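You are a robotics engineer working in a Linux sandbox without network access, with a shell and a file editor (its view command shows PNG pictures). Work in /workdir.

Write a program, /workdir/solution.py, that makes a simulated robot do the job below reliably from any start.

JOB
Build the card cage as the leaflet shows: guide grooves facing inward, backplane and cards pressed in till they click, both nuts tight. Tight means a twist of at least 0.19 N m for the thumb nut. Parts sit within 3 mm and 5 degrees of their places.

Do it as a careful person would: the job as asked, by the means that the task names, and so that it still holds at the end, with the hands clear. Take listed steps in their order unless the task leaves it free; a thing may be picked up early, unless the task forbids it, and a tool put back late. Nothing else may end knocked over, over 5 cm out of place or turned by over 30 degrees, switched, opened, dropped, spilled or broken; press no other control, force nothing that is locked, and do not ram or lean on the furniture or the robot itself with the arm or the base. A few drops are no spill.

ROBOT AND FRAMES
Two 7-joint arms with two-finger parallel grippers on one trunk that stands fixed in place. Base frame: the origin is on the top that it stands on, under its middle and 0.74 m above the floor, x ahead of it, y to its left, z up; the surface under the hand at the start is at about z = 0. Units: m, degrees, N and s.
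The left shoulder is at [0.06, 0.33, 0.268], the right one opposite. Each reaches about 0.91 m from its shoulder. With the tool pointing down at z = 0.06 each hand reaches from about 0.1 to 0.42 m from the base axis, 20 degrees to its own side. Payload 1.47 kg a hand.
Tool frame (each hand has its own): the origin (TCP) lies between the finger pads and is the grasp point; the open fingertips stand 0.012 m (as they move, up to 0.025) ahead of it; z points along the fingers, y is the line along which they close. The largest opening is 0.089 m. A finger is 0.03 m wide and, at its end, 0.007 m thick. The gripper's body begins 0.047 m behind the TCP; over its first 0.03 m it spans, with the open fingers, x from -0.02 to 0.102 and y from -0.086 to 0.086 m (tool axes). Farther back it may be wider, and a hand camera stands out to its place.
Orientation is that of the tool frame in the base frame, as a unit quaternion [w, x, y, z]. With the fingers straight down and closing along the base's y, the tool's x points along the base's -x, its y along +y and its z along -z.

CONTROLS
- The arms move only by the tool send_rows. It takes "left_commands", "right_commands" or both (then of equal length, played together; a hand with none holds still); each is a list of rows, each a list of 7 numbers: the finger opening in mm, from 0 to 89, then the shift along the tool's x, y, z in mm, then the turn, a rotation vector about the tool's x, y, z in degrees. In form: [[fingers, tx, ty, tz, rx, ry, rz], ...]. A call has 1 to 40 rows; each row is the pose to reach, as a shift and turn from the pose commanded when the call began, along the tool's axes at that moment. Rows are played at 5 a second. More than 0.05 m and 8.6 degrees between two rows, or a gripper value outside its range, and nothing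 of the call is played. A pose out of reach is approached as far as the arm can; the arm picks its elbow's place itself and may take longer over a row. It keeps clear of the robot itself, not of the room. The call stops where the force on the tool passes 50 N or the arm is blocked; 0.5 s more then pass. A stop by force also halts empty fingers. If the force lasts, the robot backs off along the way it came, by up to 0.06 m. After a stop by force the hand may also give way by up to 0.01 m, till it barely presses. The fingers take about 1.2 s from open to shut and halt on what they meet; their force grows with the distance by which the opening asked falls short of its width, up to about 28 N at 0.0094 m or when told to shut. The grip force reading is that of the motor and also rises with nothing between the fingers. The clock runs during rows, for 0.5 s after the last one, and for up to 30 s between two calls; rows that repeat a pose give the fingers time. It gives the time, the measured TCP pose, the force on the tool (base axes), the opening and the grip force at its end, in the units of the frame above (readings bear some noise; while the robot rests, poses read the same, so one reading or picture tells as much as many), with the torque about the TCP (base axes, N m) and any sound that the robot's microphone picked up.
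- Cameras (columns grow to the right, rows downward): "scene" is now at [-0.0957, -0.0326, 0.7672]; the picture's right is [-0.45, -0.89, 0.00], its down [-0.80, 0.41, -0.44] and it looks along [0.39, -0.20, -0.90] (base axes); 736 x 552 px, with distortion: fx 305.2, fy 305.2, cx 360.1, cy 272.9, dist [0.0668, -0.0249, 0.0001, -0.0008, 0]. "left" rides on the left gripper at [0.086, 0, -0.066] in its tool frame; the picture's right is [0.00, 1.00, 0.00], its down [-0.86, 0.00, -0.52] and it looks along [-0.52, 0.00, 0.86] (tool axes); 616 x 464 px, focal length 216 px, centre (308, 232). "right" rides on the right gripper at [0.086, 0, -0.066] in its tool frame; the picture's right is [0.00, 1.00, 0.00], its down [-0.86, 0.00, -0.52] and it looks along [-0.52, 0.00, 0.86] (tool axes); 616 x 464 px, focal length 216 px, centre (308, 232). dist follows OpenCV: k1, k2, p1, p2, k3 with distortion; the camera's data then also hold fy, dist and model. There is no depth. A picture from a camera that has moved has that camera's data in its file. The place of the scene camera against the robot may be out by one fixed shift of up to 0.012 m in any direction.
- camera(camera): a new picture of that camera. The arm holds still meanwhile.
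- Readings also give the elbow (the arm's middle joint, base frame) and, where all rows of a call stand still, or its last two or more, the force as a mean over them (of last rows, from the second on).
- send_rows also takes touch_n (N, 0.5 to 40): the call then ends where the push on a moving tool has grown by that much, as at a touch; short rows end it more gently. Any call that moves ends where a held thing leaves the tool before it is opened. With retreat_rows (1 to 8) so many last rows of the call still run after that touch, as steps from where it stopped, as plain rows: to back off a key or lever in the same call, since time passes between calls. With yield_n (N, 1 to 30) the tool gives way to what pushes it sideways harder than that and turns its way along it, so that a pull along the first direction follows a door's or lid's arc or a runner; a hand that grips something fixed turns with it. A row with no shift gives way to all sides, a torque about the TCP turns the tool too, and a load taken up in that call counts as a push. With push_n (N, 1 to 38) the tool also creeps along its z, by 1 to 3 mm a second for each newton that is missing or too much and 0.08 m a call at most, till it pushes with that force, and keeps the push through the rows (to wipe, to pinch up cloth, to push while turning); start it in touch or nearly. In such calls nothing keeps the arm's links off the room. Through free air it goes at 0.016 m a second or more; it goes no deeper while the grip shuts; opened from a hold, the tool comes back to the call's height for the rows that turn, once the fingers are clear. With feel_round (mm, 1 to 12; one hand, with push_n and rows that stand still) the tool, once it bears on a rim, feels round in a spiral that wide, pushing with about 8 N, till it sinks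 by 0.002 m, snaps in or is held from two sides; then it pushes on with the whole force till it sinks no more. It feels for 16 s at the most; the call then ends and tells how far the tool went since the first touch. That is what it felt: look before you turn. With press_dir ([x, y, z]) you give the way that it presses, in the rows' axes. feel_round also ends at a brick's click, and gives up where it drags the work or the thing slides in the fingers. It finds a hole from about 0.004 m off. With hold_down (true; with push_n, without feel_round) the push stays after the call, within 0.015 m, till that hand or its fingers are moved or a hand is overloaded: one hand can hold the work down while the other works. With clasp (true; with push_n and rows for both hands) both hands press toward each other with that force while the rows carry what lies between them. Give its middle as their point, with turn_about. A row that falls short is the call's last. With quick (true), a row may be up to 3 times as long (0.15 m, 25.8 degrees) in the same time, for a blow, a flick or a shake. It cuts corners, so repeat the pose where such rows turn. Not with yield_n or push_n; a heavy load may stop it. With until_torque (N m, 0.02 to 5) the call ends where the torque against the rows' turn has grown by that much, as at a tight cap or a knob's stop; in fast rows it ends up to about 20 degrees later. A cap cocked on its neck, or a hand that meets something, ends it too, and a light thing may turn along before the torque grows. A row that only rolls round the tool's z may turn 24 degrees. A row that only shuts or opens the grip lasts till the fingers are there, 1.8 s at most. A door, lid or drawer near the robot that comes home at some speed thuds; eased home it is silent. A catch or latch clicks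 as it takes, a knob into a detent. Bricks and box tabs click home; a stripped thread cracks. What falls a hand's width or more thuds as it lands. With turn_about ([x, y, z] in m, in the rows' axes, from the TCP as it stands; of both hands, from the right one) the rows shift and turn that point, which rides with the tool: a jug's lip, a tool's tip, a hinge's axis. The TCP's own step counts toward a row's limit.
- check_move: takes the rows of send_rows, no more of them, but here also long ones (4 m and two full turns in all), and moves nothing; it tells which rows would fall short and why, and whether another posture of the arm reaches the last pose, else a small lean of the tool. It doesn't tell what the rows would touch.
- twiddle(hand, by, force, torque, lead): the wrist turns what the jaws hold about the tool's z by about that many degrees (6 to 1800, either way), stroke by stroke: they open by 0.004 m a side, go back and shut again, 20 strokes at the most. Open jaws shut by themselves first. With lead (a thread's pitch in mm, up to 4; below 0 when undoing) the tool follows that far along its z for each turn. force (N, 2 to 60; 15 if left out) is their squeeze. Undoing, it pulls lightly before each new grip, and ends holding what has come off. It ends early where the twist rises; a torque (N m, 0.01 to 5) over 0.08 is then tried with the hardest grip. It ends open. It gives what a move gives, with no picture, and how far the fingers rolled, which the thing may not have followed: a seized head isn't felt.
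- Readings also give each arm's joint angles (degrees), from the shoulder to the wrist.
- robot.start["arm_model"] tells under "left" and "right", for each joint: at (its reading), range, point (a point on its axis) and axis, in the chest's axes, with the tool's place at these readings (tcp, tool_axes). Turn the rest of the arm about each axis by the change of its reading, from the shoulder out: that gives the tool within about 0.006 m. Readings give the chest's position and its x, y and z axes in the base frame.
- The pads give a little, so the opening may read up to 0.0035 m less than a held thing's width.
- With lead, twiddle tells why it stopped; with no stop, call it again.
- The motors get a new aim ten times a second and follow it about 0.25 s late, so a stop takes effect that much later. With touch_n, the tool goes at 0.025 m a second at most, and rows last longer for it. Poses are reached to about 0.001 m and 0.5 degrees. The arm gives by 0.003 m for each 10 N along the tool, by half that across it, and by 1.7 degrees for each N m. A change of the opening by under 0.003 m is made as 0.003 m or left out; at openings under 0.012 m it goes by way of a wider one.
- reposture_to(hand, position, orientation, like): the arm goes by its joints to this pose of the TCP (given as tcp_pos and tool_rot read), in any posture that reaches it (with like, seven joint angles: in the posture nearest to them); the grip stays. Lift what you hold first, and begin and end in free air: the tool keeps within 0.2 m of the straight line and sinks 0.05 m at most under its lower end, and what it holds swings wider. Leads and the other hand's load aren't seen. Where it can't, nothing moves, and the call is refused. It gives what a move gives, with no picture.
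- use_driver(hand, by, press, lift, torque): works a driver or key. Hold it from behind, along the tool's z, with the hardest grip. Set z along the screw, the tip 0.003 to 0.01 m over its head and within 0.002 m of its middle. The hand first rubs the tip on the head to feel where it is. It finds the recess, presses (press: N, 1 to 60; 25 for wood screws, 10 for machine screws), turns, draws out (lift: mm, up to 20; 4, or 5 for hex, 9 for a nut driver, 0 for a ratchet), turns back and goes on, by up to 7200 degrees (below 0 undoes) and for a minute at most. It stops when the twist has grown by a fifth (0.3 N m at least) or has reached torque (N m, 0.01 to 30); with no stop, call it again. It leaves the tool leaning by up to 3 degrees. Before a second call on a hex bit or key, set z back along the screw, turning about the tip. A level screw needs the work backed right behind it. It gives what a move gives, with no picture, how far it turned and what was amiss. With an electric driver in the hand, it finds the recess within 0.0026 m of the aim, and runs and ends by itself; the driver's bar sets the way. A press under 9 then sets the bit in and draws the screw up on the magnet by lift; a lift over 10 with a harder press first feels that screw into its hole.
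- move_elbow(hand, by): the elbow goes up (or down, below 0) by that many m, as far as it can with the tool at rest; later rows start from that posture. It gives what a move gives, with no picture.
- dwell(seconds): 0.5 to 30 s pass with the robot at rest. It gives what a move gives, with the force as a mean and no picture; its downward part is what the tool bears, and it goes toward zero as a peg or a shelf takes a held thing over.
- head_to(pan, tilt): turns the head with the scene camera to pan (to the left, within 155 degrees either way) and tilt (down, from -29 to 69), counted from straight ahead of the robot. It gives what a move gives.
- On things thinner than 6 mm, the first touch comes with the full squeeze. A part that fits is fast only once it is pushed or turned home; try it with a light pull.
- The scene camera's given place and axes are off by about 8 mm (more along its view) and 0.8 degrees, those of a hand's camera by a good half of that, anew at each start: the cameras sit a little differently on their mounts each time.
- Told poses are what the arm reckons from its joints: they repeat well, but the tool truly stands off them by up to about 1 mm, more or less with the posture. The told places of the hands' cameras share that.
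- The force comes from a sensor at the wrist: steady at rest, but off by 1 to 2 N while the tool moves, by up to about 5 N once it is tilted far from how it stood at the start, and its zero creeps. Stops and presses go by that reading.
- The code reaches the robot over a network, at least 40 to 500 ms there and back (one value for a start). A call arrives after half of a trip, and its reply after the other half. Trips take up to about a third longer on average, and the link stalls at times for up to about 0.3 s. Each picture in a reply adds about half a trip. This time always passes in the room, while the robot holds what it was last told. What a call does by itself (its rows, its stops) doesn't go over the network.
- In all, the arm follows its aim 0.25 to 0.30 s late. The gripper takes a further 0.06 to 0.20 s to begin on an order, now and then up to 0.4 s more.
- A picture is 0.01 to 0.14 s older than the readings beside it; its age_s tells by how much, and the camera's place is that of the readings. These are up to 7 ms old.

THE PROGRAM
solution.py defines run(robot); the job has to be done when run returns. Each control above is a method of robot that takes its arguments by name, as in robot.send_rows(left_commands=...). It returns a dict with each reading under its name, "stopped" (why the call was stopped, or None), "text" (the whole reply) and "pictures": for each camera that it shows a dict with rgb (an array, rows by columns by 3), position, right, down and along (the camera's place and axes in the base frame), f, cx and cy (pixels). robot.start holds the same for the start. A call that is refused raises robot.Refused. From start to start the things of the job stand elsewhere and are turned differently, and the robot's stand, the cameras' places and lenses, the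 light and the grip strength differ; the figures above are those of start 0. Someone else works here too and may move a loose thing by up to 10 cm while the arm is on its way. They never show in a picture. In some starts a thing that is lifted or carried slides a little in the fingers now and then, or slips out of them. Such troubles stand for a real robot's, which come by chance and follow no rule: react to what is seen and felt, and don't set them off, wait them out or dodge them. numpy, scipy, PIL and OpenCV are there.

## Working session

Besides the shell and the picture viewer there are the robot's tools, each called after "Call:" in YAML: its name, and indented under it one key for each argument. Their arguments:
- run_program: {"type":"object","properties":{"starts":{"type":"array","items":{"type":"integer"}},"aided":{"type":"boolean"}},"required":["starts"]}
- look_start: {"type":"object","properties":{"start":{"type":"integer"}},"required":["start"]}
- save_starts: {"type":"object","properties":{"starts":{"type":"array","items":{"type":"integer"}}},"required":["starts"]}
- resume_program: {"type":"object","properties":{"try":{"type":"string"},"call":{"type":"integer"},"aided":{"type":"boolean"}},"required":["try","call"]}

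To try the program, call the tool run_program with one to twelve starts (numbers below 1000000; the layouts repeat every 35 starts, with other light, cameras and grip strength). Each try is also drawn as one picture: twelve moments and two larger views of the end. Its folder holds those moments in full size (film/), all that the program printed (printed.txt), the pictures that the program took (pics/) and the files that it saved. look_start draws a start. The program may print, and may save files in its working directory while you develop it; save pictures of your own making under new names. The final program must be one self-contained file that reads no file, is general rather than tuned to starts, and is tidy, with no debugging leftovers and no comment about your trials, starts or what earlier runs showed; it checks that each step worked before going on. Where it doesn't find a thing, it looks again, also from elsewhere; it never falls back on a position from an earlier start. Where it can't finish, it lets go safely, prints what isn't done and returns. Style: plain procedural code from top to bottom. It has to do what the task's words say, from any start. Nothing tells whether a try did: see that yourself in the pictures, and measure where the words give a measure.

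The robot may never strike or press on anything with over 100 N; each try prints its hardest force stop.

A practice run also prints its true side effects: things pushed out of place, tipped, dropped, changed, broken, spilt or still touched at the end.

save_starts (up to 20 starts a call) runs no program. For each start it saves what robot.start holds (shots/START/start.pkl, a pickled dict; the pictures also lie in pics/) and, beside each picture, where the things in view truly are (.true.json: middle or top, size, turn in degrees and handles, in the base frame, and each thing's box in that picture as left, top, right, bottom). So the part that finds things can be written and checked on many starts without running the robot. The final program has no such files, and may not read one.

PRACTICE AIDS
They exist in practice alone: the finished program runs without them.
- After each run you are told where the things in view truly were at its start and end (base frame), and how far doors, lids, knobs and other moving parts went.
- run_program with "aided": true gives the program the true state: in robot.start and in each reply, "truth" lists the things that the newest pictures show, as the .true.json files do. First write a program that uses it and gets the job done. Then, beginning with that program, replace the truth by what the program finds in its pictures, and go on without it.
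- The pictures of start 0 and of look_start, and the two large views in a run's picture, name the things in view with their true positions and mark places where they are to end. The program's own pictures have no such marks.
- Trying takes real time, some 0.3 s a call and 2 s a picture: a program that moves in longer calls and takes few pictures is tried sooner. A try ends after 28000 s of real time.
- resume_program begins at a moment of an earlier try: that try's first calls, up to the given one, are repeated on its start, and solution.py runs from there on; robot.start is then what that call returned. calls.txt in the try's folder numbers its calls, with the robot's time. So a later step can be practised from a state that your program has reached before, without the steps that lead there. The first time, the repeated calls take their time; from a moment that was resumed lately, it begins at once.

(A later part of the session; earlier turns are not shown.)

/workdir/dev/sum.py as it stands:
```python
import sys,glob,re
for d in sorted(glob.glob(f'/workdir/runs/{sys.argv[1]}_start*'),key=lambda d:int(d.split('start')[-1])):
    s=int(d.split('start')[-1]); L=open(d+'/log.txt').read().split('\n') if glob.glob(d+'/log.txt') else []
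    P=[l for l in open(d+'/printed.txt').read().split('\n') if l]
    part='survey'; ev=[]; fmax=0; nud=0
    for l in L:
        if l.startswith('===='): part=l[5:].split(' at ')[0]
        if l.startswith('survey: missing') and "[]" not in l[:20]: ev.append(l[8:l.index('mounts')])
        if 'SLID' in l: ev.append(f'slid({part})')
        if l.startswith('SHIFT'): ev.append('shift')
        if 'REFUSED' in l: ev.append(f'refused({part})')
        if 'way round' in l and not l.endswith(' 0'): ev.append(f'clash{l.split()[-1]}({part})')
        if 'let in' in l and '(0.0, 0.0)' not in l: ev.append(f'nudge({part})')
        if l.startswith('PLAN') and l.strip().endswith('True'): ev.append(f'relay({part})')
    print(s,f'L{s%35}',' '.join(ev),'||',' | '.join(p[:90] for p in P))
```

Call:
run_program:
  starts: [55,58,60,66,67,68,69,70,71,72,73,74]
  aided: true

```text
start 55: the program ran to its end; ended at 1126 s after 513 calls; force stops 0; side effects: none; picture: runs/030_start55/film.png
truly, at the start (base frame, m): cage chassis middle [0.263, 0.06, 0.065], turned -91.0 degrees; card guide middle [0.349, 0.405, 0.048], turned 90.0 degrees; card guide middle [0.349, 0.365, 0.048], turned 90.0 degrees; card guide middle [0.349, 0.325, 0.048], turned 90.0 degrees; card guide middle [0.349, 0.285, 0.048], turned 90.0 degrees; card guide middle [0.401, 0.405, 0.048], turned -90.0 degrees; card guide middle [0.401, 0.365, 0.048], turned -90.0 degrees; card guide middle [0.401, 0.325, 0.048], turned -90.0 degrees; card guide middle [0.401, 0.285, 0.048], turned -90.0 degrees; hold-down bar middle [0.112, 0.143, 0.006], turned 60.0 degrees; backplane middle [0.385, 0.515, 0.008], turned 148.0 degrees; red card middle [0.345, -0.172, 0.053], turned -90.0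 degrees; green card middle [0.345, -0.084, 0.053], turned -90.0 degrees; blue card middle [0.345, -0.216, 0.053], turned -90.0 degrees; yellow card middle [0.345, -0.128, 0.053], turned -90.0 degrees; thumb nut middle [0.127, -0.005, 0.007], turned -44.0 degrees
truly, at the end (base frame, m): cage chassis middle [0.263, 0.06, 0.065], turned -91.0 degrees; card guide middle [0.314, -0.001, 0.054], turned -91.0 degrees; card guide middle [0.314, 0.04, 0.054], turned -91.0 degrees; card guide middle [0.315, 0.08, 0.053], turned -91.0 degrees; card guide middle [0.315, 0.12, 0.053], turned -91.0 degrees; card guide middle [0.21, 0.001, 0.054], turned 89.0 degrees; card guide middle [0.21, 0.041, 0.054], turned 89.0 degrees; card guide middle [0.211, 0.081, 0.053], turned 89.0 degrees; card guide middle [0.211, 0.121, 0.053], turned 89.0 degrees; hold-down bar middle [0.293, 0.059, 0.11], turned 89.0 degrees; backplane middle [0.263, 0.06, 0.022], turned -91.0 degrees; red card middle [0.263, 0.12, 0.071], turned -91.0 degrees; green card middle [0.263, 0.08, 0.071], turned -91.0 degrees; blue card middle [0.262, 0.04, 0.071], turned -91.0 degrees; yellow card middle [0.262, 0.0, 0.071], turned -91.0 degrees; thumb nut middle [0.294, 0.164, 0.122], turned -19.0 degrees
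first nut: the first nut is not seen in its seat
the cage is built

start 58: the program ran to its end; ended at 1014 s after 482 calls; force stops 0; side effects: none; picture: runs/030_start58/film.png
truly, at the start (base frame, m): cage chassis middle [0.339, 0.024, 0.064], turned 16.0 degrees; card guide middle [0.349, 0.355, 0.048], turned 90.0 degrees; card guide middle [0.349, 0.315, 0.048], turned 90.0 degrees; card guide middle [0.349, 0.275, 0.048], turned 90.0 degrees; card guide middle [0.349, 0.235, 0.048], turned 90.0 degrees; card guide middle [0.401, 0.355, 0.048], turned -90.0 degrees; card guide middle [0.401, 0.315, 0.048], turned -90.0 degrees; card guide middle [0.401, 0.275, 0.048], turned -90.0 degrees; card guide middle [0.401, 0.235, 0.048], turned -90.0 degrees; hold-down bar middle [0.215, -0.234, 0.006], turned -85.0 degrees; backplane middle [0.077, 0.173, 0.008], turned -158.0 degrees; red card middle [0.345, -0.222, 0.053], turned -90.0 degrees; green card middle [0.345, -0.134, 0.053], turned -90.0 degrees; blue card middle [0.345, -0.266, 0.053], turned -90.0 degrees; yellow card middle [0.345, -0.178, 0.053], turned -90.0 degrees; thumb nut middle [0.504, -0.356, 0.007], turned 167.0 degrees
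truly, at the end (base frame, m): cage chassis middle [0.339, 0.023, 0.064], turned 16.0 degrees; card guide middle [0.382, 0.09, 0.053], turned 16.0 degrees; card guide middle [0.344, 0.079, 0.053], turned 16.0 degrees; card guide middle [0.305, 0.068, 0.053], turned 16.0 degrees; card guide middle [0.267, 0.057, 0.053], turned 16.0 degrees; card guide middle [0.41, -0.01, 0.053], turned -164.0 degrees; card guide middle [0.372, -0.021, 0.053], turned -164.0 degrees; card guide middle [0.333, -0.032, 0.053], turned -164.0 degrees; card guide middle [0.295, -0.043, 0.053], turned -164.0 degrees; hold-down bar middle [0.33, 0.052, 0.109], turned 16.0 degrees; backplane middle [0.339, 0.023, 0.022], turned 16.0 degrees; red card middle [0.281, 0.007, 0.07], turned 16.0 degrees; green card middle [0.319, 0.018, 0.07], turned 16.0 degrees; blue card middle [0.358, 0.029, 0.07], turned 16.0 degrees; yellow card middle [0.396, 0.04, 0.07], turned 16.0 degrees; thumb nut middle [0.43, 0.081, 0.122], turned -158.0 degrees
bar: stopped in row 5 (left hand): the held thing left the tool; the commanded pose is now the measured one
bar: the left hand has no proper hold
bar: stopped in row 1 (left hand): the held thing left the tool; the commanded pose is now the measured one
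the cage is built

start 60: the program ran to its end; ended at 856 s after 391 calls; force stops 0; side effects: none; picture: runs/030_start60/film.png
truly, at the start (base frame, m): cage chassis middle [0.326, 0.055, 0.064], turned -91.0 degrees; card guide middle [0.349, 0.355, 0.048], turned 90.0 degrees; card guide middle [0.349, 0.315, 0.048], turned 90.0 degrees; card guide middle [0.349, 0.275, 0.048], turned 90.0 degrees; card guide middle [0.349, 0.235, 0.048], turned 90.0 degrees; card guide middle [0.401, 0.355, 0.048], turned -90.0 degrees; card guide middle [0.401, 0.315, 0.048], turned -90.0 degrees; card guide middle [0.401, 0.275, 0.048], turned -90.0 degrees; card guide middle [0.401, 0.235, 0.048], turned -90.0 degrees; hold-down bar middle [0.154, -0.056, 0.006], turned 116.0 degrees; backplane middle [0.202, 0.366, 0.008], turned -70.0 degrees; red card middle [0.345, -0.222, 0.053], turned -90.0 degrees; green card middle [0.345, -0.134, 0.053], turned -90.0 degrees; blue card middle [0.345, -0.266, 0.053], turned -90.0 degrees; yellow card middle [0.345, -0.178, 0.053], turned -90.0 degrees; thumb nut middle [0.288, -0.357, 0.007], turned 127.0 degrees
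truly, at the end (base frame, m): cage chassis middle [0.326, 0.055, 0.064], turned -91.0 degrees; card guide middle [0.377, -0.005, 0.053], turned -91.0 degrees; card guide middle [0.377, 0.034, 0.053], turned -91.0 degrees; card guide middle [0.378, 0.075, 0.053], turned -91.0 degrees; card guide middle [0.379, 0.114, 0.053], turned -91.0 degrees; card guide middle [0.273, -0.004, 0.053], turned 90.0 degrees; card guide middle [0.273, 0.036, 0.053], turned 89.0 degrees; card guide middle [0.274, 0.076, 0.053], turned 89.0 degrees; card guide middle [0.275, 0.116, 0.053], turned 89.0 degrees; hold-down bar middle [0.355, 0.055, 0.109], turned -91.0 degrees; backplane middle [0.326, 0.055, 0.022], turned -91.0 degrees; red card middle [0.327, 0.115, 0.07], turned -91.0 degrees; green card middle [0.326, 0.075, 0.07], turned -91.0 degrees; blue card middle [0.326, 0.035, 0.07], turned -91.0 degrees; yellow card middle [0.325, -0.005, 0.07], turned -91.0 degrees; thumb nut middle [0.355, -0.049, 0.122], turned 144.0 degrees
backplane: stopped in row 6 (left hand): the held thing left the tool; the commanded pose is now the measured one
the cage is built

start 66: the program ran to its end; ended at 904 s after 372 calls; force stops 0; side effects: none; picture: runs/030_start66/film.png
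truly, at the start (base frame, m): cage chassis middle [0.319, -0.413, 0.064], turned -85.0 degrees; card guide middle [0.264, -0.054, 0.048], turned 135.0 degrees; card guide middle [0.293, -0.082, 0.048], turned 135.0 degrees; card guide middle [0.273, 0.011, 0.048], turned -45.0 degrees; card guide middle [0.301, -0.017, 0.048], turned -45.0 degrees; card guide middle [0.33, -0.045, 0.048], turned -45.0 degrees; hold-down bar middle [0.668, -0.61, 0.006], turned -36.0 degrees; red card middle [0.613, -0.408, 0.053], turned -45.0 degrees; green card middle [0.551, -0.346, 0.053], turned -45.0 degrees; blue card middle [0.644, -0.439, 0.053], turned -45.0 degrees; yellow card middle [0.582, -0.377, 0.053], turned -45.0 degrees; thumb nut middle [0.521, -0.485, 0.007], turned 153.0 degrees; thumb nut middle [0.811, -0.495, 0.007], turned -3.0 degrees; leaflet middle [0.653, -0.148, 0.133], turned -46.0 degrees
truly, at the end (base frame, m): cage chassis middle [0.319, -0.413, 0.064], turned -85.0 degrees; card guide middle [0.376, -0.468, 0.053], turned -85.0 degrees; card guide middle [0.373, -0.428, 0.053], turned -85.0 degrees; card guide middle [0.369, -0.388, 0.053], turned -85.0 degrees; card guide middle [0.366, -0.349, 0.053], turned -85.0 degrees; card guide middle [0.273, -0.477, 0.053], turned 95.0 degrees; card guide middle [0.269, -0.437, 0.053], turned 95.0 degrees; card guide middle [0.265, -0.397, 0.053], turned 95.0 degrees; card guide middle [0.262, -0.358, 0.053], turned 95.0 degrees; hold-down bar middle [0.349, -0.411, 0.109], turned -85.0 degrees; backplane middle [0.319, -0.413, 0.022], turned -85.0 degrees; red card middle [0.314, -0.353, 0.07], turned -85.0 degrees; green card middle [0.317, -0.393, 0.07], turned -85.0 degrees; blue card middle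 [0.321, -0.433, 0.07], turned -85.0 degrees; yellow card middle [0.324, -0.473, 0.07], turned -85.0 degrees; thumb nut middle [0.34, -0.307, 0.122], turned 177.0 degrees
the cage is built

start 67: the program ran to its end; ended at 924 s after 401 calls; force stops 0; side effects: none; picture: runs/030_start67/film.png
truly, at the start (base frame, m): cage chassis middle [0.317, 0.222, 0.064], turned 160.0 degrees; card guide middle [0.349, 0.555, 0.048], turned 90.0 degrees; card guide middle [0.349, 0.515, 0.048], turned 90.0 degrees; card guide middle [0.349, 0.475, 0.048], turned 90.0 degrees; card guide middle [0.349, 0.435, 0.048], turned 90.0 degrees; card guide middle [0.401, 0.555, 0.048], turned -90.0 degrees; card guide middle [0.401, 0.515, 0.048], turned -90.0 degrees; card guide middle [0.401, 0.475, 0.048], turned -90.0 degrees; card guide middle [0.401, 0.435, 0.048], turned -90.0 degrees; hold-down bar middle [0.184, -0.169, 0.006], turned 71.0 degrees; backplane middle [0.19, 0.533, 0.008], turned 59.0 degrees; red card middle [0.345, -0.022, 0.053], turned -90.0 degrees; green card middle [0.345, 0.066, 0.053], turned -90.0 degrees; blue card middle [0.345, -0.066, 0.053], turned -90.0 degrees; yellow card middle [0.345, 0.022, 0.053], turned -90.0 degrees; thumb nut middle [0.397, -0.191, 0.007], turned -143.0 degrees
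truly, at the end (base frame, m): cage chassis middle [0.317, 0.222, 0.064], turned 160.0 degrees; card guide middle [0.242, 0.193, 0.053], turned 160.0 degrees; card guide middle [0.28, 0.18, 0.053], turned 160.0 degrees; card guide middle [0.318, 0.166, 0.053], turned 159.0 degrees; card guide middle [0.355, 0.152, 0.053], turned 159.0 degrees; card guide middle [0.278, 0.291, 0.053], turned -20.0 degrees; card guide middle [0.316, 0.278, 0.053], turned -20.0 degrees; card guide middle [0.353, 0.264, 0.053], turned -20.0 degrees; card guide middle [0.391, 0.25, 0.053], turned -20.0 degrees; hold-down bar middle [0.306, 0.194, 0.109], turned -20.0 degrees; backplane middle [0.317, 0.222, 0.022], turned 160.0 degrees; red card middle [0.373, 0.201, 0.07], turned 160.0 degrees; green card middle [0.335, 0.215, 0.07], turned 160.0 degrees; blue card middle [0.298, 0.229, 0.07], turned 160.0 degrees; yellow card middle [0.26, 0.242, 0.07], turned 160.0 degrees; thumb nut middle [0.209, 0.229, 0.122], turned -116.0 degrees
bar: stopped in row 6 (left hand): the held thing left the tool; the commanded pose is now the measured one
the cage is built

start 68: the program ran to its end; ended at 892 s after 398 calls; force stops 1, the hardest at 88 N; side effects: none; picture: runs/030_start68/film.png
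truly, at the start (base frame, m): cage chassis middle [0.35, 0.204, 0.064], turned 125.0 degrees; card guide middle [0.349, 0.505, 0.048], turned 90.0 degrees; card guide middle [0.349, 0.465, 0.048], turned 90.0 degrees; card guide middle [0.349, 0.425, 0.048], turned 90.0 degrees; card guide middle [0.349, 0.385, 0.048], turned 90.0 degrees; card guide middle [0.401, 0.505, 0.048], turned -90.0 degrees; card guide middle [0.401, 0.465, 0.048], turned -90.0 degrees; card guide middle [0.401, 0.425, 0.048], turned -90.0 degrees; card guide middle [0.401, 0.385, 0.048], turned -90.0 degrees; hold-down bar middle [0.178, -0.199, 0.006], turned -23.0 degrees; backplane middle [0.348, 0.643, 0.008], turned 37.0 degrees; red card middle [0.345, -0.072, 0.053], turned -90.0 degrees; green card middle [0.345, 0.016, 0.053], turned -90.0 degrees; blue card middle [0.345, -0.116, 0.053], turned -90.0 degrees; yellow card middle [0.345, -0.028, 0.053], turned -90.0 degrees; thumb nut middle [0.084, 0.149, 0.007], turned 134.0 degrees
truly, at the end (base frame, m): cage chassis middle [0.35, 0.204, 0.064], turned 125.0 degrees; card guide middle [0.376, 0.363, 0.01], turned -176.0 degrees; card guide middle [0.319, 0.157, 0.053], turned 125.0 degrees; card guide middle [0.342, 0.125, 0.053], turned 125.0 degrees; card guide middle [0.401, 0.465, 0.048], turned -90.0 degrees; card guide middle [0.401, 0.425, 0.048], turned -90.0 degrees; card guide middle [0.401, 0.385, 0.048], turned -90.0 degrees; hold-down bar middle [0.178, -0.199, 0.006], turned -23.0 degrees; backplane middle [0.35, 0.204, 0.022], turned 125.0 degrees; red card middle [0.345, -0.072, 0.053], turned -90.0 degrees; green card middle [0.345, 0.016, 0.053], turned -90.0 degrees; blue card middle [0.345, -0.116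, 0.053], turned -90.0 degrees; yellow card middle [0.345, -0.028, 0.053], turned -90.0 degrees; thumb nut middle [0.084, 0.149, 0.007], turned 134.0 degrees; thumb nut middle [0.196, -0.022, 0.007], turned -178.0 degrees; polyimide tape roll middle [0.69, -0.4, 0.01], turned -87.0 degrees
guide 3: stopped (left hand): the held thing left the tool; the commanded pose is now the measured one
guide 3: no hand can get at the guide 3
guide 3: no hand can get at the guide 3
guide 3: stopped (right hand): the force on the tool passed its limit at 88 N (the readings are from after the stop); the commanded pose is now the measured one
guide 3: no hand can get at the guide 3
guide 3: no hand can get at the guide 3
guide 3: no hand can get at the guide 3
not done: guide 3, guide 4, guide 5, guide 6, guide 7, guide 8, red card, green card, blue card, yellow card, bar, first nut, second nut

start 69: the program ran to its end; ended at 876 s after 366 calls; force stops 0; side effects: none; picture: runs/030_start69/film.png
truly, at the start (base frame, m): cage chassis middle [0.225, -0.155, 0.064], turned 37.0 degrees; card guide middle [0.349, 0.155, 0.048], turned 90.0 degrees; card guide middle [0.349, 0.115, 0.048], turned 90.0 degrees; card guide middle [0.349, 0.075, 0.048], turned 90.0 degrees; card guide middle [0.349, 0.035, 0.048], turned 90.0 degrees; card guide middle [0.401, 0.155, 0.048], turned -90.0 degrees; card guide middle [0.401, 0.115, 0.048], turned -90.0 degrees; card guide middle [0.401, 0.075, 0.048], turned -90.0 degrees; card guide middle [0.401, 0.035, 0.048], turned -90.0 degrees; hold-down bar middle [0.161, -0.543, 0.006], turned 71.0 degrees; backplane middle [0.142, 0.092, 0.008], turned -66.0 degrees; red card middle [0.345, -0.422, 0.053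], turned -90.0 degrees; green card middle [0.345, -0.334, 0.053], turned -90.0 degrees; blue card middle [0.345, -0.466, 0.053], turned -90.0 degrees; yellow card middle [0.345, -0.378, 0.053], turned -90.0 degrees; thumb nut middle [0.284, -0.616, 0.007], turned 150.0 degrees
truly, at the end (base frame, m): cage chassis middle [0.222, -0.141, 0.064], turned 37.0 degrees; card guide middle [0.239, -0.064, 0.053], turned 37.0 degrees; card guide middle [0.207, -0.088, 0.053], turned 37.0 degrees; card guide middle [0.175, -0.111, 0.053], turned 36.0 degrees; card guide middle [0.143, -0.135, 0.053], turned 36.0 degrees; card guide middle [0.302, -0.147, 0.053], turned -144.0 degrees; card guide middle [0.269, -0.171, 0.053], turned -144.0 degrees; card guide middle [0.237, -0.195, 0.053], turned -143.0 degrees; card guide middle [0.205, -0.219, 0.053], turned -143.0 degrees; hold-down bar middle [0.204, -0.117, 0.109], turned -144.0 degrees; backplane middle [0.222, -0.141, 0.022], turned 37.0 degrees; red card middle [0.174, -0.177, 0.07], turned 37.0 degrees; green card middle [0.206, -0.153, 0.07], turned 37.0 degrees; blue card middle [0.238, -0.129, 0.07], turned 37.0 degrees; yellow card middle [0.27, -0.105, 0.07], turned 37.0 degrees; thumb nut middle [0.288, -0.055, 0.122], turned -128.0 degrees
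the cage is built

start 70: the program ran to its end; ended at 1014 s after 430 calls; force stops 0; side effects: none; picture: runs/030_start70/film.png
truly, at the start (base frame, m): cage chassis middle [0.266, -0.231, 0.064], turned -9.0 degrees; card guide middle [0.349, 0.055, 0.048], turned 90.0 degrees; card guide middle [0.349, 0.015, 0.048], turned 90.0 degrees; card guide middle [0.349, -0.025, 0.048], turned 90.0 degrees; card guide middle [0.349, -0.065, 0.048], turned 90.0 degrees; card guide middle [0.401, 0.055, 0.048], turned -90.0 degrees; card guide middle [0.401, 0.015, 0.048], turned -90.0 degrees; card guide middle [0.401, -0.025, 0.048], turned -90.0 degrees; card guide middle [0.401, -0.065, 0.048], turned -90.0 degrees; hold-down bar middle [0.09, -0.587, 0.006], turned 98.0 degrees; backplane middle [0.167, 0.083, 0.008], turned -126.0 degrees; red card middle [0.345, -0.522, 0.053], turned -90.0 degrees; green card middle [0.345, -0.434, 0.053], turned -90.0 degrees; blue card middle [0.345, -0.566, 0.053], turned -90.0 degrees; yellow card middle [0.345, -0.478, 0.053], turned -90.0 degrees; thumb nut middle [0.223, -0.399, 0.007], turned 77.0 degrees
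truly, at the end (base frame, m): cage chassis middle [0.266, -0.231, 0.064], turned -9.0 degrees; card guide middle [0.333, -0.189, 0.053], turned -9.0 degrees; card guide middle [0.294, -0.182, 0.053], turned -8.0 degrees; card guide middle [0.254, -0.177, 0.053], turned -9.0 degrees; card guide middle [0.215, -0.171, 0.053], turned -9.0 degrees; card guide middle [0.318, -0.291, 0.053], turned 171.0 degrees; card guide middle [0.278, -0.285, 0.053], turned 171.0 degrees; card guide middle [0.238, -0.28, 0.053], turned 171.0 degrees; card guide middle [0.199, -0.273, 0.053], turned 171.0 degrees; hold-down bar middle [0.271, -0.201, 0.109], turned 171.0 degrees; backplane middle [0.266, -0.231, 0.022], turned -9.0 degrees; red card middle [0.207, -0.222, 0.07], turned -9.0 degrees; green card middle [0.246, -0.228, 0.07], turned -9.0 degrees; blue card middle [0.286, -0.234, 0.07], turned -9.0 degrees; yellow card middle [0.325, -0.24, 0.07], turned -9.0 degrees; thumb nut middle [0.168, -0.186, 0.122], turned 147.0 degrees
bar: stopped (right hand): the held thing left the tool; the commanded pose is now the measured one
the cage is built

start 71: the program ran to its end; ended at 775 s after 360 calls; force stops 0; side effects: none; picture: runs/030_start71/film.png
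truly, at the start (base frame, m): cage chassis middle [0.308, 0.248, 0.064], turned -6.0 degrees; card guide middle [0.349, 0.555, 0.048], turned 90.0 degrees; card guide middle [0.349, 0.515, 0.048], turned 90.0 degrees; card guide middle [0.349, 0.475, 0.048], turned 90.0 degrees; card guide middle [0.349, 0.435, 0.048], turned 90.0 degrees; card guide middle [0.401, 0.555, 0.048], turned -90.0 degrees; card guide middle [0.401, 0.515, 0.048], turned -90.0 degrees; card guide middle [0.401, 0.475, 0.048], turned -90.0 degrees; card guide middle [0.401, 0.435, 0.048], turned -90.0 degrees; hold-down bar middle [0.289, -0.246, 0.006], turned 179.0 degrees; backplane middle [0.169, 0.558, 0.008], turned -130.0 degrees; red card middle [0.345, -0.022, 0.053], turned -90.0 degrees; green card middle [0.345, 0.066, 0.053], turned -90.0 degrees; blue card middle [0.345, -0.066, 0.053], turned -90.0 degrees; yellow card middle [0.345, 0.022, 0.053], turned -90.0 degrees; thumb nut middle [0.178, 0.078, 0.007], turned -12.0 degrees
truly, at the end (base frame, m): cage chassis middle [0.308, 0.248, 0.064], turned -6.0 degrees; card guide middle [0.293, 0.302, 0.053], turned -6.0 degrees; card guide middle [0.253, 0.306, 0.053], turned -6.0 degrees; card guide middle [0.363, 0.19, 0.053], turned 174.0 degrees; card guide middle [0.323, 0.194, 0.053], turned 174.0 degrees; card guide middle [0.283, 0.198, 0.053], turned 174.0 degrees; hold-down bar middle [0.311, 0.278, 0.109], turned 175.0 degrees; backplane middle [0.308, 0.248, 0.022], turned -6.0 degrees; red card middle [0.248, 0.254, 0.07], turned -6.0 degrees; green card middle [0.288, 0.25, 0.07], turned -6.0 degrees; blue card middle [0.328, 0.246, 0.07], turned -6.0 degrees; yellow card middle [0.368, 0.242, 0.07],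 turned -6.0 degrees; thumb nut middle [0.415, 0.268, 0.122], turned 80.0 degrees; leaflet middle [0.589, 0.347, 0.133], turned -81.0 degrees
the cage is built

start 72: the program ran to its end; ended at 802 s after 375 calls; force stops 0; side effects: none; picture: runs/030_start72/film.png
truly, at the start (base frame, m): cage chassis middle [0.223, -0.367, 0.064], turned 84.0 degrees; card guide middle [0.349, -0.045, 0.048], turned 90.0 degrees; card guide middle [0.349, -0.085, 0.048], turned 90.0 degrees; card guide middle [0.349, -0.125, 0.048], turned 90.0 degrees; card guide middle [0.349, -0.165, 0.048], turned 90.0 degrees; card guide middle [0.401, -0.045, 0.048], turned -90.0 degrees; card guide middle [0.401, -0.085, 0.048], turned -90.0 degrees; card guide middle [0.401, -0.125, 0.048], turned -90.0 degrees; card guide middle [0.401, -0.165, 0.048], turned -90.0 degrees; hold-down bar middle [0.134, -0.665, 0.006], turned 175.0 degrees; backplane middle [0.147, -0.117, 0.008], turned -40.0 degrees; red card middle [0.345, -0.622, 0.053], turned -90.0 degrees; blue card middle [0.345, -0.666, 0.053], turned -90.0 degrees; yellow card middle [0.345, -0.578, 0.053], turned -90.0 degrees; thumb nut middle [0.464, -0.669, 0.007], turned 177.0 degrees; thumb nut middle [0.145, -0.829, 0.007], turned -92.0 degrees
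truly, at the end (base frame, m): cage chassis middle [0.223, -0.367, 0.064], turned 84.0 degrees; card guide middle [0.178, -0.302, 0.053], turned 84.0 degrees; card guide middle [0.173, -0.342, 0.053], turned 84.0 degrees; card guide middle [0.169, -0.382, 0.053], turned 84.0 degrees; card guide middle [0.165, -0.422, 0.053], turned 84.0 degrees; card guide middle [0.281, -0.313, 0.053], turned -96.0 degrees; card guide middle [0.277, -0.353, 0.053], turned -96.0 degrees; card guide middle [0.273, -0.393, 0.053], turned -96.0 degrees; card guide middle [0.268, -0.432, 0.053], turned -96.0 degrees; hold-down bar middle [0.193, -0.365, 0.109], turned 84.0 degrees; backplane middle [0.223, -0.367, 0.022], turned 84.0 degrees; red card middle [0.217, -0.427, 0.07], turned 84.0 degrees; green card middle [0.221, -0.387, 0.07], turned 84.0 degrees; blue card middle [0.225, -0.347, 0.07], turned 84.0 degrees; yellow card middle [0.229, -0.308, 0.07], turned 84.0 degrees; thumb nut middle [0.182, -0.468, 0.122], turned 160.0 degrees
the cage is built

start 73: the program ran to its end; ended at 755 s after 361 calls; force stops 0; side effects: none; picture: runs/030_start73/film.png
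truly, at the start (base frame, m): cage chassis middle [0.26, -0.1, 0.064], turned -90.0 degrees; card guide middle [0.299, 0.205, 0.048], turned 90.0 degrees; card guide middle [0.299, 0.165, 0.048], turned 90.0 degrees; card guide middle [0.299, 0.125, 0.048], turned 90.0 degrees; card guide middle [0.299, 0.085, 0.048], turned 90.0 degrees; card guide middle [0.351, 0.205, 0.048], turned -90.0 degrees; card guide middle [0.351, 0.165, 0.048], turned -90.0 degrees; card guide middle [0.351, 0.125, 0.048], turned -90.0 degrees; card guide middle [0.351, 0.085, 0.048], turned -90.0 degrees; hold-down bar middle [0.13, -0.132, 0.006], turned -86.0 degrees; backplane middle [0.132, 0.14, 0.008], turned -123.0 degrees; red card middle [0.295, -0.372, 0.053], turned -90.0 degrees; green card middle [0.295, -0.284, 0.053], turned -90.0 degrees; blue card middle [0.295, -0.416, 0.053], turned -90.0 degrees; yellow card middle [0.295, -0.328, 0.053], turned -90.0 degrees; thumb nut middle [0.416, -0.34, 0.007], turned -116.0 degrees
truly, at the end (base frame, m): cage chassis middle [0.26, -0.1, 0.064], turned -90.0 degrees; card guide middle [0.312, -0.16, 0.053], turned -90.0 degrees; card guide middle [0.312, -0.12, 0.053], turned -90.0 degrees; card guide middle [0.312, -0.08, 0.053], turned -90.0 degrees; card guide middle [0.312, -0.04, 0.053], turned -90.0 degrees; card guide middle [0.208, -0.16, 0.053], turned 90.0 degrees; card guide middle [0.208, -0.12, 0.053], turned 91.0 degrees; card guide middle [0.208, -0.08, 0.053], turned 90.0 degrees; card guide middle [0.208, -0.04, 0.053], turned 90.0 degrees; hold-down bar middle [0.291, -0.099, 0.109], turned -90.0 degrees; backplane middle [0.26, -0.1, 0.022], turned -90.0 degrees; red card middle [0.26, -0.04, 0.07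], turned -90.0 degrees; green card middle [0.26, -0.08, 0.07], turned -90.0 degrees; blue card middle [0.26, -0.12, 0.07], turned -90.0 degrees; yellow card middle [0.26, -0.16, 0.07], turned -90.0 degrees; thumb nut middle [0.29, 0.004, 0.122], turned -68.0 degrees
the cage is built

start 74: the program ran to its end; ended at 838 s after 364 calls; force stops 0; side effects: none; picture: runs/030_start74/film.png
truly, at the start (base frame, m): cage chassis middle [0.315, 0.162, 0.064], turned -94.0 degrees; card guide middle [0.349, 0.455, 0.048], turned 90.0 degrees; card guide middle [0.349, 0.415, 0.048], turned 90.0 degrees; card guide middle [0.349, 0.375, 0.048], turned 90.0 degrees; card guide middle [0.349, 0.335, 0.048], turned 90.0 degrees; card guide middle [0.401, 0.455, 0.048], turned -90.0 degrees; card guide middle [0.401, 0.415, 0.048], turned -90.0 degrees; card guide middle [0.401, 0.375, 0.048], turned -90.0 degrees; card guide middle [0.401, 0.335, 0.048], turned -90.0 degrees; backplane middle [0.173, 0.223, 0.008], turned -94.0 degrees; red card middle [0.345, -0.122, 0.053], turned -90.0 degrees; green card middle [0.345, -0.034, 0.053], turned -90.0 degrees; blue card middle [0.345, -0.166, 0.053], turned -90.0 degrees; yellow card middle [0.345, -0.078, 0.053], turned -90.0 degrees; thumb nut middle [0.216, -0.221, 0.007], turned -103.0 degrees; thumb nut middle [0.345, -0.257, 0.007], turned 77.0 degrees
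truly, at the end (base frame, m): cage chassis middle [0.315, 0.162, 0.064], turned -94.0 degrees; card guide middle [0.362, 0.098, 0.053], turned -94.0 degrees; card guide middle [0.258, 0.106, 0.053], turned 86.0 degrees; card guide middle [0.261, 0.145, 0.053], turned 86.0 degrees; card guide middle [0.264, 0.185, 0.053], turned 86.0 degrees; card guide middle [0.267, 0.225, 0.053], turned 86.0 degrees; hold-down bar middle [0.344, 0.159, 0.109], turned 86.0 degrees; backplane middle [0.315, 0.162, 0.022], turned -94.0 degrees; red card middle [0.319, 0.221, 0.07], turned -94.0 degrees; green card middle [0.316, 0.181, 0.07], turned -94.0 degrees; blue card middle [0.313, 0.142, 0.07], turned -95.0 degrees; yellow card middle [0.31, 0.102, 0.07], turned -94.0 degrees; thumb nut middle [0.336, 0.056, 0.122], turned -117.0 degrees; thumb nut middle [0.352, 0.263, 0.122], turned 121.0 degrees; leaflet middle [0.586, 0.088, 0.133], turned -78.0 degrees
the cage is built
```

```bash
cd /workdir && python3 dev/sum.py 030 | cut -c1-260; awk '/==== guide 3/,0' runs/030_start68/log.txt | cut -c1-210 | grep -v "came " | head -120
```

```text
55 L20 relay(aside second nut) slid(blue card) slid(blue card) slid(yellow card) slid(yellow card) slid(yellow card) nudge(bar) nudge(bar) slid(first nut) slid(first nut) slid(first nut) slid(first nut) || first nut: the first nut is not seen in its seat | the
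58 L23 slid(backplane) slid(backplane) slid(backplane) slid(backplane) slid(guide 1) slid(guide 1) slid(guide 4) slid(guide 4) slid(guide 4) slid(guide 6) slid(guide 6) || bar: stopped in row 5 (left hand): the held thing left the tool; the commanded pose is n
60 L25  || backplane: stopped in row 6 (left hand): the held thing left the tool; the commanded pose  | the cage is built
66 L31 missing ['bar']  slid(guide 4) slid(guide 4) || the cage is built
67 L32 slid(guide 5) slid(guide 5) slid(yellow card) slid(yellow card) || bar: stopped in row 6 (left hand): the held thing left the tool; the commanded pose is now | the cage is built
68 L33 clash7(guide 3) clash5(guide 3) clash6(guide 3) clash4(guide 3) clash1(guide 3) clash1(guide 3) clash10(guide 3) clash6(guide 3) clash4(guide 3) clash5(guide 3) clash3(guide 3) clash10(guide 3) || guide 3: stopped (left hand): the held thing left the to
69 L34 shift || the cage is built
70 L0 slid(second nut) slid(second nut) || bar: stopped (right hand): the held thing left the tool; the commanded pose is now the mea | the cage is built
71 L1  || the cage is built
72 L2 relay(backplane) || the cage is built
73 L3  || the cage is built
74 L4 clash1(backplane) slid(guide 2) slid(guide 2) slid(guide 7) slid(guide 7) slid(guide 8) slid(guide 8) slid(second nut) slid(second nut) || the cage is built
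==== guide 3 at call 90
PLAN guide 3 left 3 [  -0.     -0.     91.93 -127.28  127.28    0.  ] (318.0, 25.0) (273.5, -30.6) 
  [91] 182s repo l  p=[348.1 464.6 174.6] F=[0.7, 0.0, -0.2] M=[0.0, 0.1, 0.02] g=28.4  
  [92] 183s send l  p=[348.1 464.6 174.6] F=[0.4, 0.1, 0.0] M=[-0.01, 0.05, 0.02] g=28.4  
  [93] 184s send l  p=[347.6 464.4 127.9] F=[0.5, 0.0, -0.1] M=[0.0, 0.08, 0.01] g=28.4  
  [94] camera left 
   refit holder 0.93 [ 0.02 -0.08  0.11 -0.    0.    0.1 ] 
   rider guide 3 0.93 [ 0.02 -0.24 -0.03  0.09 -0.02  0.03] TRUE-EST [ 0.5 -0.5  0.5] yaw -0.1 tilt 0
  [95] 187s send l {'touch_n': 5} p=[348.4 464.9  95.1] F=[0.7, 0.2, 0.3] M=[-0.01, 0.1, 0.03] g=28.4  
  [96] 189s send l  p=[348.5 464.9  95.2] F=[0.7, 0.2, 0.4] M=[0.0, 0.1, 0.02] g=14.0  
  [97] 191s send l  p=[347.9 464.7 241.3] F=[0.6, 0.2, -0.1] M=[-0.02, 0.08, 0.01] g=14.0  
  [98] 193s repo l  p=[361.5 378.4 242.4] F=[0.9, -1.4, 1.0] M=[0.14, 0.11, 0.01] g=0.0 STOP stopped (left hand): the held thing left the tool; the commanded pose is now the measured  heard: thud | 
TROUBLE guide 3 stopped (left hand): the held thing left the tool; the commanded pose is now the measured one
  [99] 195s send l  p=[361.5 381.5 242.3] F=[0.6, -0.1, 0.1] M=[0.03, 0.09, 0.02] g=0.0  
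LOST guide 3 [361.65 381.9  150.72   0.16  -0.21  99.64]
  [100] 197s send l  p=[361.5 381.5 242.2] F=[0.6, -0.2, 0.2] M=[0.03, 0.09, 0.01] g=25.9  
  [101] 200s repo l  p=[348.4 464.2 330.1] F=[0.5, 0.2, -0.2] M=[-0.03, 0.07, 0.01] g=25.9  
  [102] camera left 
  [103] 204s repo l  p=[348.2 464.6 329.7] F=[0.5, 0.1, -0.2] M=[-0.01, 0.07, 0.01] g=25.9  
  [104] camera left 
  [105] 208s repo l  p=[348.1 464.4 330.1] F=[1.0, -0.1, -0.1] M=[0.02, 0.14, 0.01] g=25.9  
  [106] camera left 
   refit holder 0.83 [-0.37  0.3   0.31  0.   -0.    0.09] 
   refit holder 0.73 [-0.37 -0.25 -0.53  0.   -0.   -0.11] 
   refit holder 0.79 [ 0.02 -0.34  0.26 -0.    0.   -0.1 ] 
   locate guide 3 holder 0.1 [ 0.18  0.1   0.01 -0.11  0.22 -0.01] TRUE-EST [40.8 -0.4  0.6] yaw -0.0 tilt 0
   locate guide 3 holder 0.11 [-0.91 -4.97 -0.45  5.4  -2.08 -0.13] TRUE-EST [  3.8 -42.8   5.1] yaw -179.9 tilt 0
   locate guide 3 holder 0.03 [ -2.43  11.86   1.89 -14.09  -0.84  -0.67] TRUE-EST [ 44.3 -21.5  -6.3] yaw 0.7 tilt 0
  [107] 214s repo l  p=[295.2 190.9 330.1] F=[0.3, 0.4, -0.3] M=[-0.06, 0.05, 0.01] g=25.9  
  [108] camera left 
  [109] 218s repo l  p=[295.6 190.8 330.5] F=[0.6, 0.0, 0.1] M=[0.0, 0.08, 0.01] g=25.9  
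  [110] camera left 
  [111] 222s repo l  p=[295.2 190.7 330.1] F=[0.7, 0.2, -0.1] M=[-0.02, 0.1, 0.01] g=25.9  
  [112] camera left 
   refit cage 0.7 [ 0.15  0.46  0.41 -0.    0.   -0.  ] TRUE-EST [-0.7 -0.9 -0.5] yaw -0.2 tilt 0
   refit cage 0.79 [-0.36  0.22  0.04  0.    0.   -0.02] TRUE-EST [-0.4 -1.1 -0.6] yaw -0.2 tilt 0
   refit cage 0.74 [-0.31  0.06 -0.41 -0.   -0.    0.02] TRUE-EST [-0.1 -1.2 -0.2] yaw -0.2 tilt 0
   locate guide 3 cage 0.18 [ 0.38  0.27 -0.09 -0.41  0.43  0.01] TRUE-EST [-41.3  -1.3  -0.4] yaw -0.2 tilt 0
   locate guide 3 cage 0.13 [-1.02 -3.4  -3.85 -2.93 -0.32  0.19] TRUE-EST [-39.3   0.4   4. ] yaw -0.4 tilt 0
   locate guide 3 cage 0.16 [-0.11 -5.78 -5.28 -4.47 -0.52  0.09] TRUE-EST [-40.    1.3   5.7] yaw -0.3 tilt 0
  [113] 229s repo l  p=[361.7 381.6 329.9] F=[0.3, 0.0, 0.1] M=[0.0, 0.05, 0.01] g=25.9  
  [114] camera left 
  [115] 233s repo l  p=[361.4 381.8 330.5] F=[0.3, 0.0, 0.1] M=[-0.01, 0.06, 0.02] g=25.9  
  [116] camera left 
  [117] 237s repo l  p=[361.4 382.1 329.9] F=[0.4, 0.2, -0.2] M=[-0.02, 0.06, 0.01] g=25.9  
  [118] camera left 
   rest guide 3 [0.16 0.21 0.14] [365.65 353.9  -50.  ]
   rest guide 3 [0.18 0.23 0.13] [365.65 353.9  130.  ]
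   rest guide 3 [0.18 0.18 0.17] [ 365.65  353.9  -150.  ]
   rest guide 3 [0.15 0.17 0.23] [365.65 353.9   30.  ]
   rest guide 3 [0.18 0.19 0.13] [365.65 353.9  -90.  ]
   rest guide 3 [0.1 0.1] [361.65 353.9  -50.  ]
   rest guide 3 [0.13 0.14] [361.65 353.9  130.  ]
  [119] 243s repo l  p=[361.5 382.1 330.6] F=[0.6, 0.1, 0.1] M=[0.0, 0.1, 0.02] g=25.9  
  [120] camera left 
  [121] 247s repo l  p=[361.8 382.1 330.2] F=[0.2, 0.2, 0.1] M=[-0.03, 0.05, 0.02] g=25.9  
  [122] camera left 
  [123] 250s repo l  p=[361.7 382.3 329.8] F=[0.6, -0.2, 0.0] M=[0.05, 0.09, 0.02] g=25.9  
  [124] camera left 
   rest guide 3 [0.   0.   0.01] [  -2.35  517.9  -110.  ]
   rest guide 3 [0.   0.   0.01] [ -2.35 517.9   70.  ]
   rest guide 3 [0.   0.   0.01] [ -2.35 517.9  160.  ]
   rest guide 3 [0.   0.01 0.  ] [ -2.35 517.9  -20.  ]
   rest guide 3 [0. 0. 0.] [ -2.35 517.9  100.  ]
   rest guide 3 [0.37 0.37] [-38.35 549.9  -95.  ]
   rest guide 3 [0.44 0.44] [-38.35 549.9   85.  ]
   rest guide 3 [0.44 0.44] [-38.35 517.9   95.  ]
   rest guide 3 [0.37 0.37] [-38.35 517.9  -85.  ]
   rest guide 3 [0.42 0.42] [-38.35 581.9   85.  ]
  [125] 257s repo l  p=[-48.8 487.  167.8] F=[0.3, 0.4, -0.3] M=[-0.05, 0.06, 0.02] g=25.9  
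  [126] 258s send l  p=[-48.4 486.6 123.5] F=[0.5, 0.2, 0.0] M=[-0.02, 0.08, 0.01] g=70.6  
  [127] camera left 
  [128] 260s send l  p=[-48.4 486.9 168.2] F=[0.4, 0.4, -0.1] M=[-0.05, 0.07, 0.02] g=70.6  
  [129] 266s repo l  p=[-18.7 517.  168.1] F=[0.5, 0.0, -0.1] M=[0.02, 0.08, 0.02] g=70.6  
  [130] 268s send l  p=[-18.3 516.6 124.5] F=[0.4, 0.0, 0.2] M=[0.01, 0.06, 0.03] g=70.6  
  [131] camera left 
  [132] 270s send l  p=[-18.4 516.6 168.4] F=[0.1, 0.3, -0.2] M=[-0.03, 0.03, 0.02] g=70.6  
  [133] 273s repo l  p=[-48.9 547.3 168.5] F=[0.2, -0.1, -0.4] M=[0.03, 0.05, 0.02] g=70.6  
  [134] 275s send l  p=[-49.  546.4  48.8] F=[0.5, 0.1, 0.1] M=[0.0, 0.09, 0.01] g=70.6  
  [135] camera left 
  [136] 277s send l  p=[-48.6 546.2 168.7] F=[0.7, 0.3, 0.0] M=[-0.03, 0.11, 0.01] g=70.6  
  [137] 280s repo l  p=[-78.4 516.8 168. ] F=[0.4, 0.1, 0.2] M=[-0.02, 0.08, 0.02] g=70.6  
  [138] 282s send l  p=[-78.1 516.5  49. ] F=[0.3, 0.3, 0.1] M=[-0.04, 0.06, 0.02] g=70.6  
  [139] camera left 
  [140] 284s send l  p=[-78.5 516.6 168. ] F=[0.5, 0.5, -0.2] M=[-0.08, 0.08, 0.01] g=70.6  
   rest guide 3 [0.34 0.34] [-48.65 517.02  89.93]
  [141] 289s repo l  p=[344.2 -51.3 329.8] F=[0.5, 0.1, 0.3] M=[-0.02, 0.09, 0.02] g=70.6  
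  [142] camera left 
  [143] 293s repo l  p=[344.6 -50.7 329.9] F=[0.4, 0.4, 0.1] M=[-0.05, 0.08, 0.01] g=70.6  
  [144] camera left 
  [145] 297s repo l  p=[344.3 -50.4 329.6] F=[0.3, 0.3, 0.1] M=[-0.04, 0.04, 0.02] g=70.6  
  [146] camera left 
   rest guide 3 [0.04 0.06 0.02] [ -7.77 -90.56   0.  ]
   rest guide 3 [0.06 0.05 0.05] [ -7.77 -90.56 180.  ]
   rest guide 3 [0.04 0.02 0.02] [ -7.77 -94.56  90.  ]
   rest guide 3 [0.03 0.02 0.01] [ -7.77 -94.56 -90.  ]
   rest guide 3 [0.07 0.06 0.06] [ -7.77 105.44  90.  ]
   rest guide 3 [0.45 0.45] [-39.77 117.44 -85.  ]
   rest guide 3 [0.38 0.38] [-39.77 117.44  95.  ]
   rest guide 3 [0.43 0.45] [-39.77 233.44  95.  ]
   rest guide 3 [0.39 0.4 ] [-39.77 233.44 -85.  ]
   rest guide 3 [0.45 0.45] [ -39.77 -114.56  -95.  ]
   way round 2 7
  [147] 308s repo l  p=[170.2 110.3 291.3] F=[0.6, 0.6, 0.2] M=[-0.08, 0.11, 0.03] g=70.6  
  [148] 310s repo l  p=[-49.3 146.4 168. ] F=[0.5, 0.3, 0.0] M=[-0.04, 0.09, 0.02] g=70.6  
  [149] 312s send l  p=[-49.4 147.4  84. ] F=[0.6, 0.3, 0.1] M=[-0.05, 0.09, 0.02] g=70.6  
  [150] camera left 
  [151] 314s send l  p=[-49.6 147.  168.2] F=[0.6, 0.0, -0.1] M=[0.01, 0.11, 0.02] g=70.6  
   rest guide 3 [0.47 0.47] [-49.41 116.66 -89.91]
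   way round 2 5
  [152] 318s repo l  p=[293.3 295.5 390.1] F=[1.1, 0.0, 0.0] M=[-0.01, 0.16, 0.01] g=70.6  
  [153] 321s repo l  p=[374.5 444.3 329.7] F=[0.7, 0.1, 0.4] M=[-0.01, 0.1, 0.02] g=70.6  
  [154] camera left 
  [155] 325s repo l  p=[374.7 444.1 329.5] F=[0.5, 0.2, 0.2] M=[-0.02, 0.08, 0.02] g=70.6  
  [156] camera left 
  [157] 329s repo l  p=[374.7 443.6 329.6] F=[0.5, 0.3, 0.4] M=[-0.03, 0.09, 0.02] g=70.6  
  [158] camera left 
   rest guide 3 [0.02 0.04 0.02] [ -5.51 223.87 -90.  ]
   rest guide 3 [0.02 0.   0.01] [ -5.51 223.87  90.  ]
   rest guide 3 [0.01 0.03 0.02] [ -5.51 223.87 180.  ]
```

View /workdir/runs/030_start68/film.png

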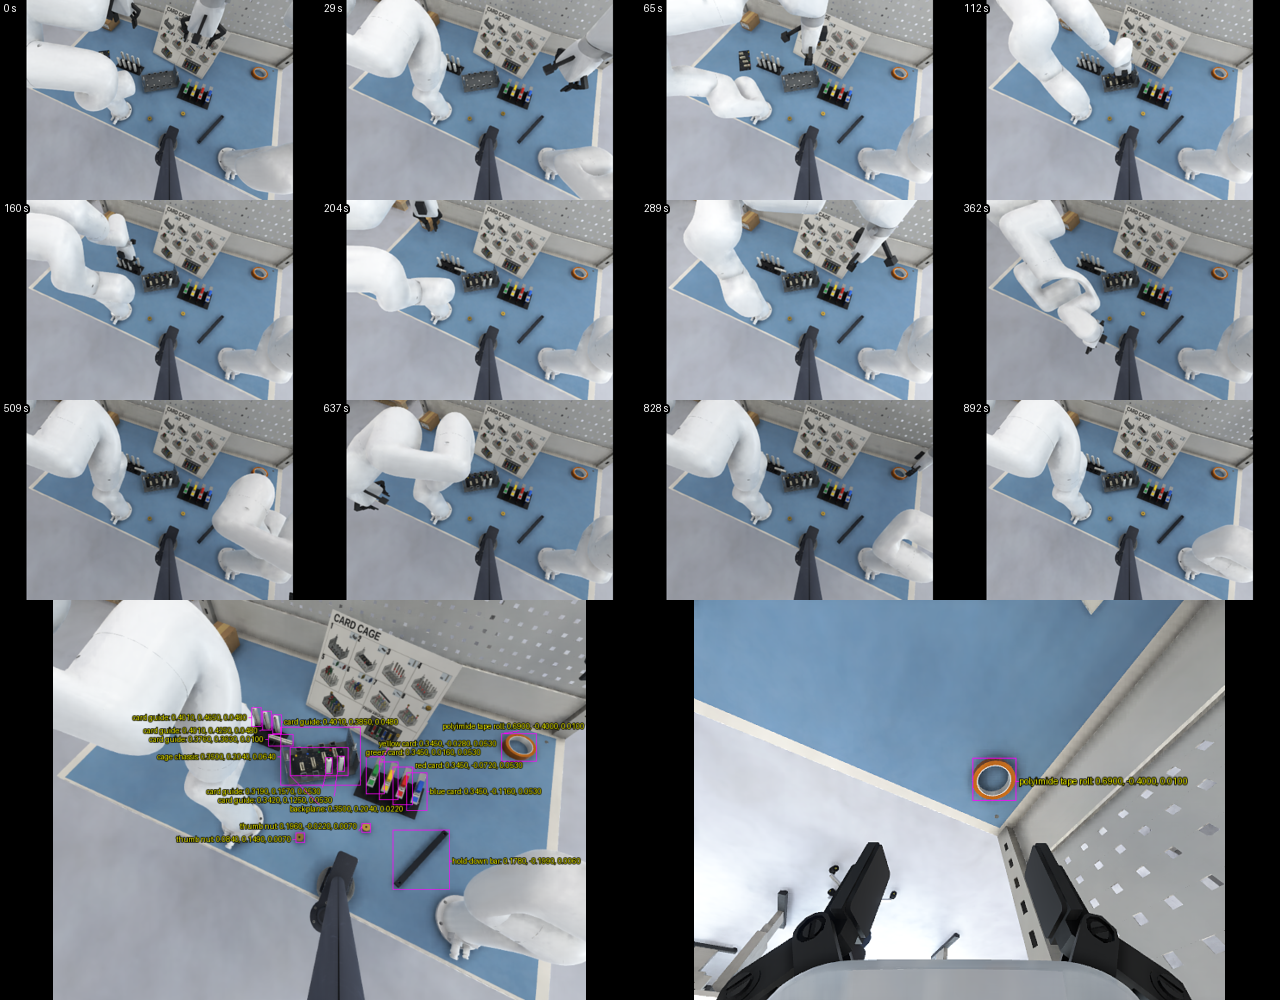

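```bash
cd /workdir && grep -n -B14 -A6 "passed its limit" runs/030_start68/log.txt | cut -c1-220 | head -60; grep -E "FOUND|TROUBLE" runs/030_start68/log.txt | cut -c1-200
```

```text
643-   rest guide 3 [0.37 0.39] [ 716.23 -414.56   65.  ]
644-   rest guide 3 [0.45 0.45] [ -51.77 -102.56  -90.  ]
645-  [359] 806s repo r  p=[ 735.7 -396.7  168.2] F=[0.3, -0.6, 0.3] M=[0.11, 0.05, -0.02] g=69.8  
646-  [360] 808s send r  p=[ 736.3 -398.2   47.3] F=[0.3, -0.5, 0.3] M=[0.09, 0.04, 0.0] g=69.8  
647-  [361] camera right 
648-  [362] 812s send r  p=[ 735.6 -398.5  168.3] F=[0.4, -0.5, 0.3] M=[0.1, 0.05, -0.01] g=69.8  
649-  [363] 816s repo r  p=[ 696.6 -413.4  168.5] F=[0.3, -0.4, 0.4] M=[0.07, 0.05, 0.0] g=69.8  
650-  [364] 817s send r  p=[ 695.8 -413.7   47. ] F=[0.4, -0.5, 0.4] M=[0.08, 0.05, 0.0] g=69.8  
651-  [365] camera right 
652-  [366] 820s send r  p=[ 696.1 -413.8  168.1] F=[0.3, -0.4, -0.2] M=[0.07, 0.04, -0.01] g=69.8  
653-  [367] 826s repo r  p=[ 712.1 -453.4  167.9] F=[0.3, -0.4, 0.4] M=[0.07, 0.04, 0.0] g=69.8  
654-  [368] 828s send r  p=[ 711.5 -453.1   47. ] F=[0.5, -0.5, 0.3] M=[0.09, 0.08, -0.01] g=69.8  
655-  [369] camera right 
656-  [370] 831s send r  p=[ 711.6 -453.   168.7] F=[0.2, -0.3, 0.3] M=[0.06, 0.02, 0.0] g=69.8  
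657:  [371] 833s repo r  p=[ 731.5 -454.   166.8] F=[-0.5, -0.2, -0.4] M=[0.04, -0.03, 0.02] g=69.8 STOP stopped (right hand): the force on the tool passed its limit at 88 N (the readings are fro 
658:TROUBLE guide 3 stopped (right hand): the force on the tool passed its limit at 88 N (the readings are from after the stop); the commanded pose is now the measured one
659-  [372] 835s send r  p=[ 729.8 -453.8  166.7] F=[-0.6, 0.4, 0.7] M=[-0.05, -0.07, -0.06] g=69.8  
660-  [373] 836s send r  p=[ 729.8 -453.8  166.6] F=[0.5, -0.3, 0.3] M=[0.06, 0.06, 0.0] g=78.1  
661-  [374] 837s send r  p=[ 729.8 -453.9  167.9] F=[0.4, -0.5, 0.2] M=[0.09, 0.06, -0.01] g=78.1  
662-  [375] 840s repo r  p=[ 577.5 -371.2  330.3] F=[0.3, -0.2, 0.3] M=[0.07, 0.06, -0.01] g=78.1  
663-  [376] camera right 
664-  [377] 844s repo r  p=[ 578.1 -372.1  329.6] F=[0.4, -0.6, 0.4] M=[0.1, 0.06, 0.0] g=78.1  
TROUBLE guide 3 stopped (left hand): the held thing left the tool; the commanded pose is now the measured one
FOUND guide 3 [ -49.32 -207.2     6.35   90.02   -0.04   -0.03] TRUE-EST [ 391.1   46.5 -376.5] yaw 125.0 tilt 0
TROUBLE guide 3 no hand can get at the guide 3
FOUND guide 3 [ -49.23 -196.58    6.26   90.     -0.09   -0.08] TRUE-EST [ 390.6   46.7 -366.3] yaw 125.1 tilt 0
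TROUBLE guide 3 no hand can get at the guide 3
TROUBLE guide 3 stopped (right hand): the force on the tool passed its limit at 88 N (the readings are from after the stop); the commanded pose is now the measured one
FOUND guide 3 [ 794.53 -398.25    7.     69.37   69.22  -69.38] TRUE-EST [ -46.  -453.7 -566.2] yaw -144.9 tilt 0
TROUBLE guide 3 no hand can get at the guide 3
FOUND guide 3 [ 794.2  -369.54    6.98   69.04   69.43  -69.05] TRUE-EST [ -46.  -449.5 -541. ] yaw -145.3 tilt 0
TROUBLE guide 3 no hand can get at the guide 3
FOUND guide 3 [ 795.65 -396.65    5.97   90.     -0.07   -0.08] TRUE-EST [-454.5   47.  -564.9] yaw 125.1 tilt 0
TROUBLE guide 3 no hand can get at the guide 3
```

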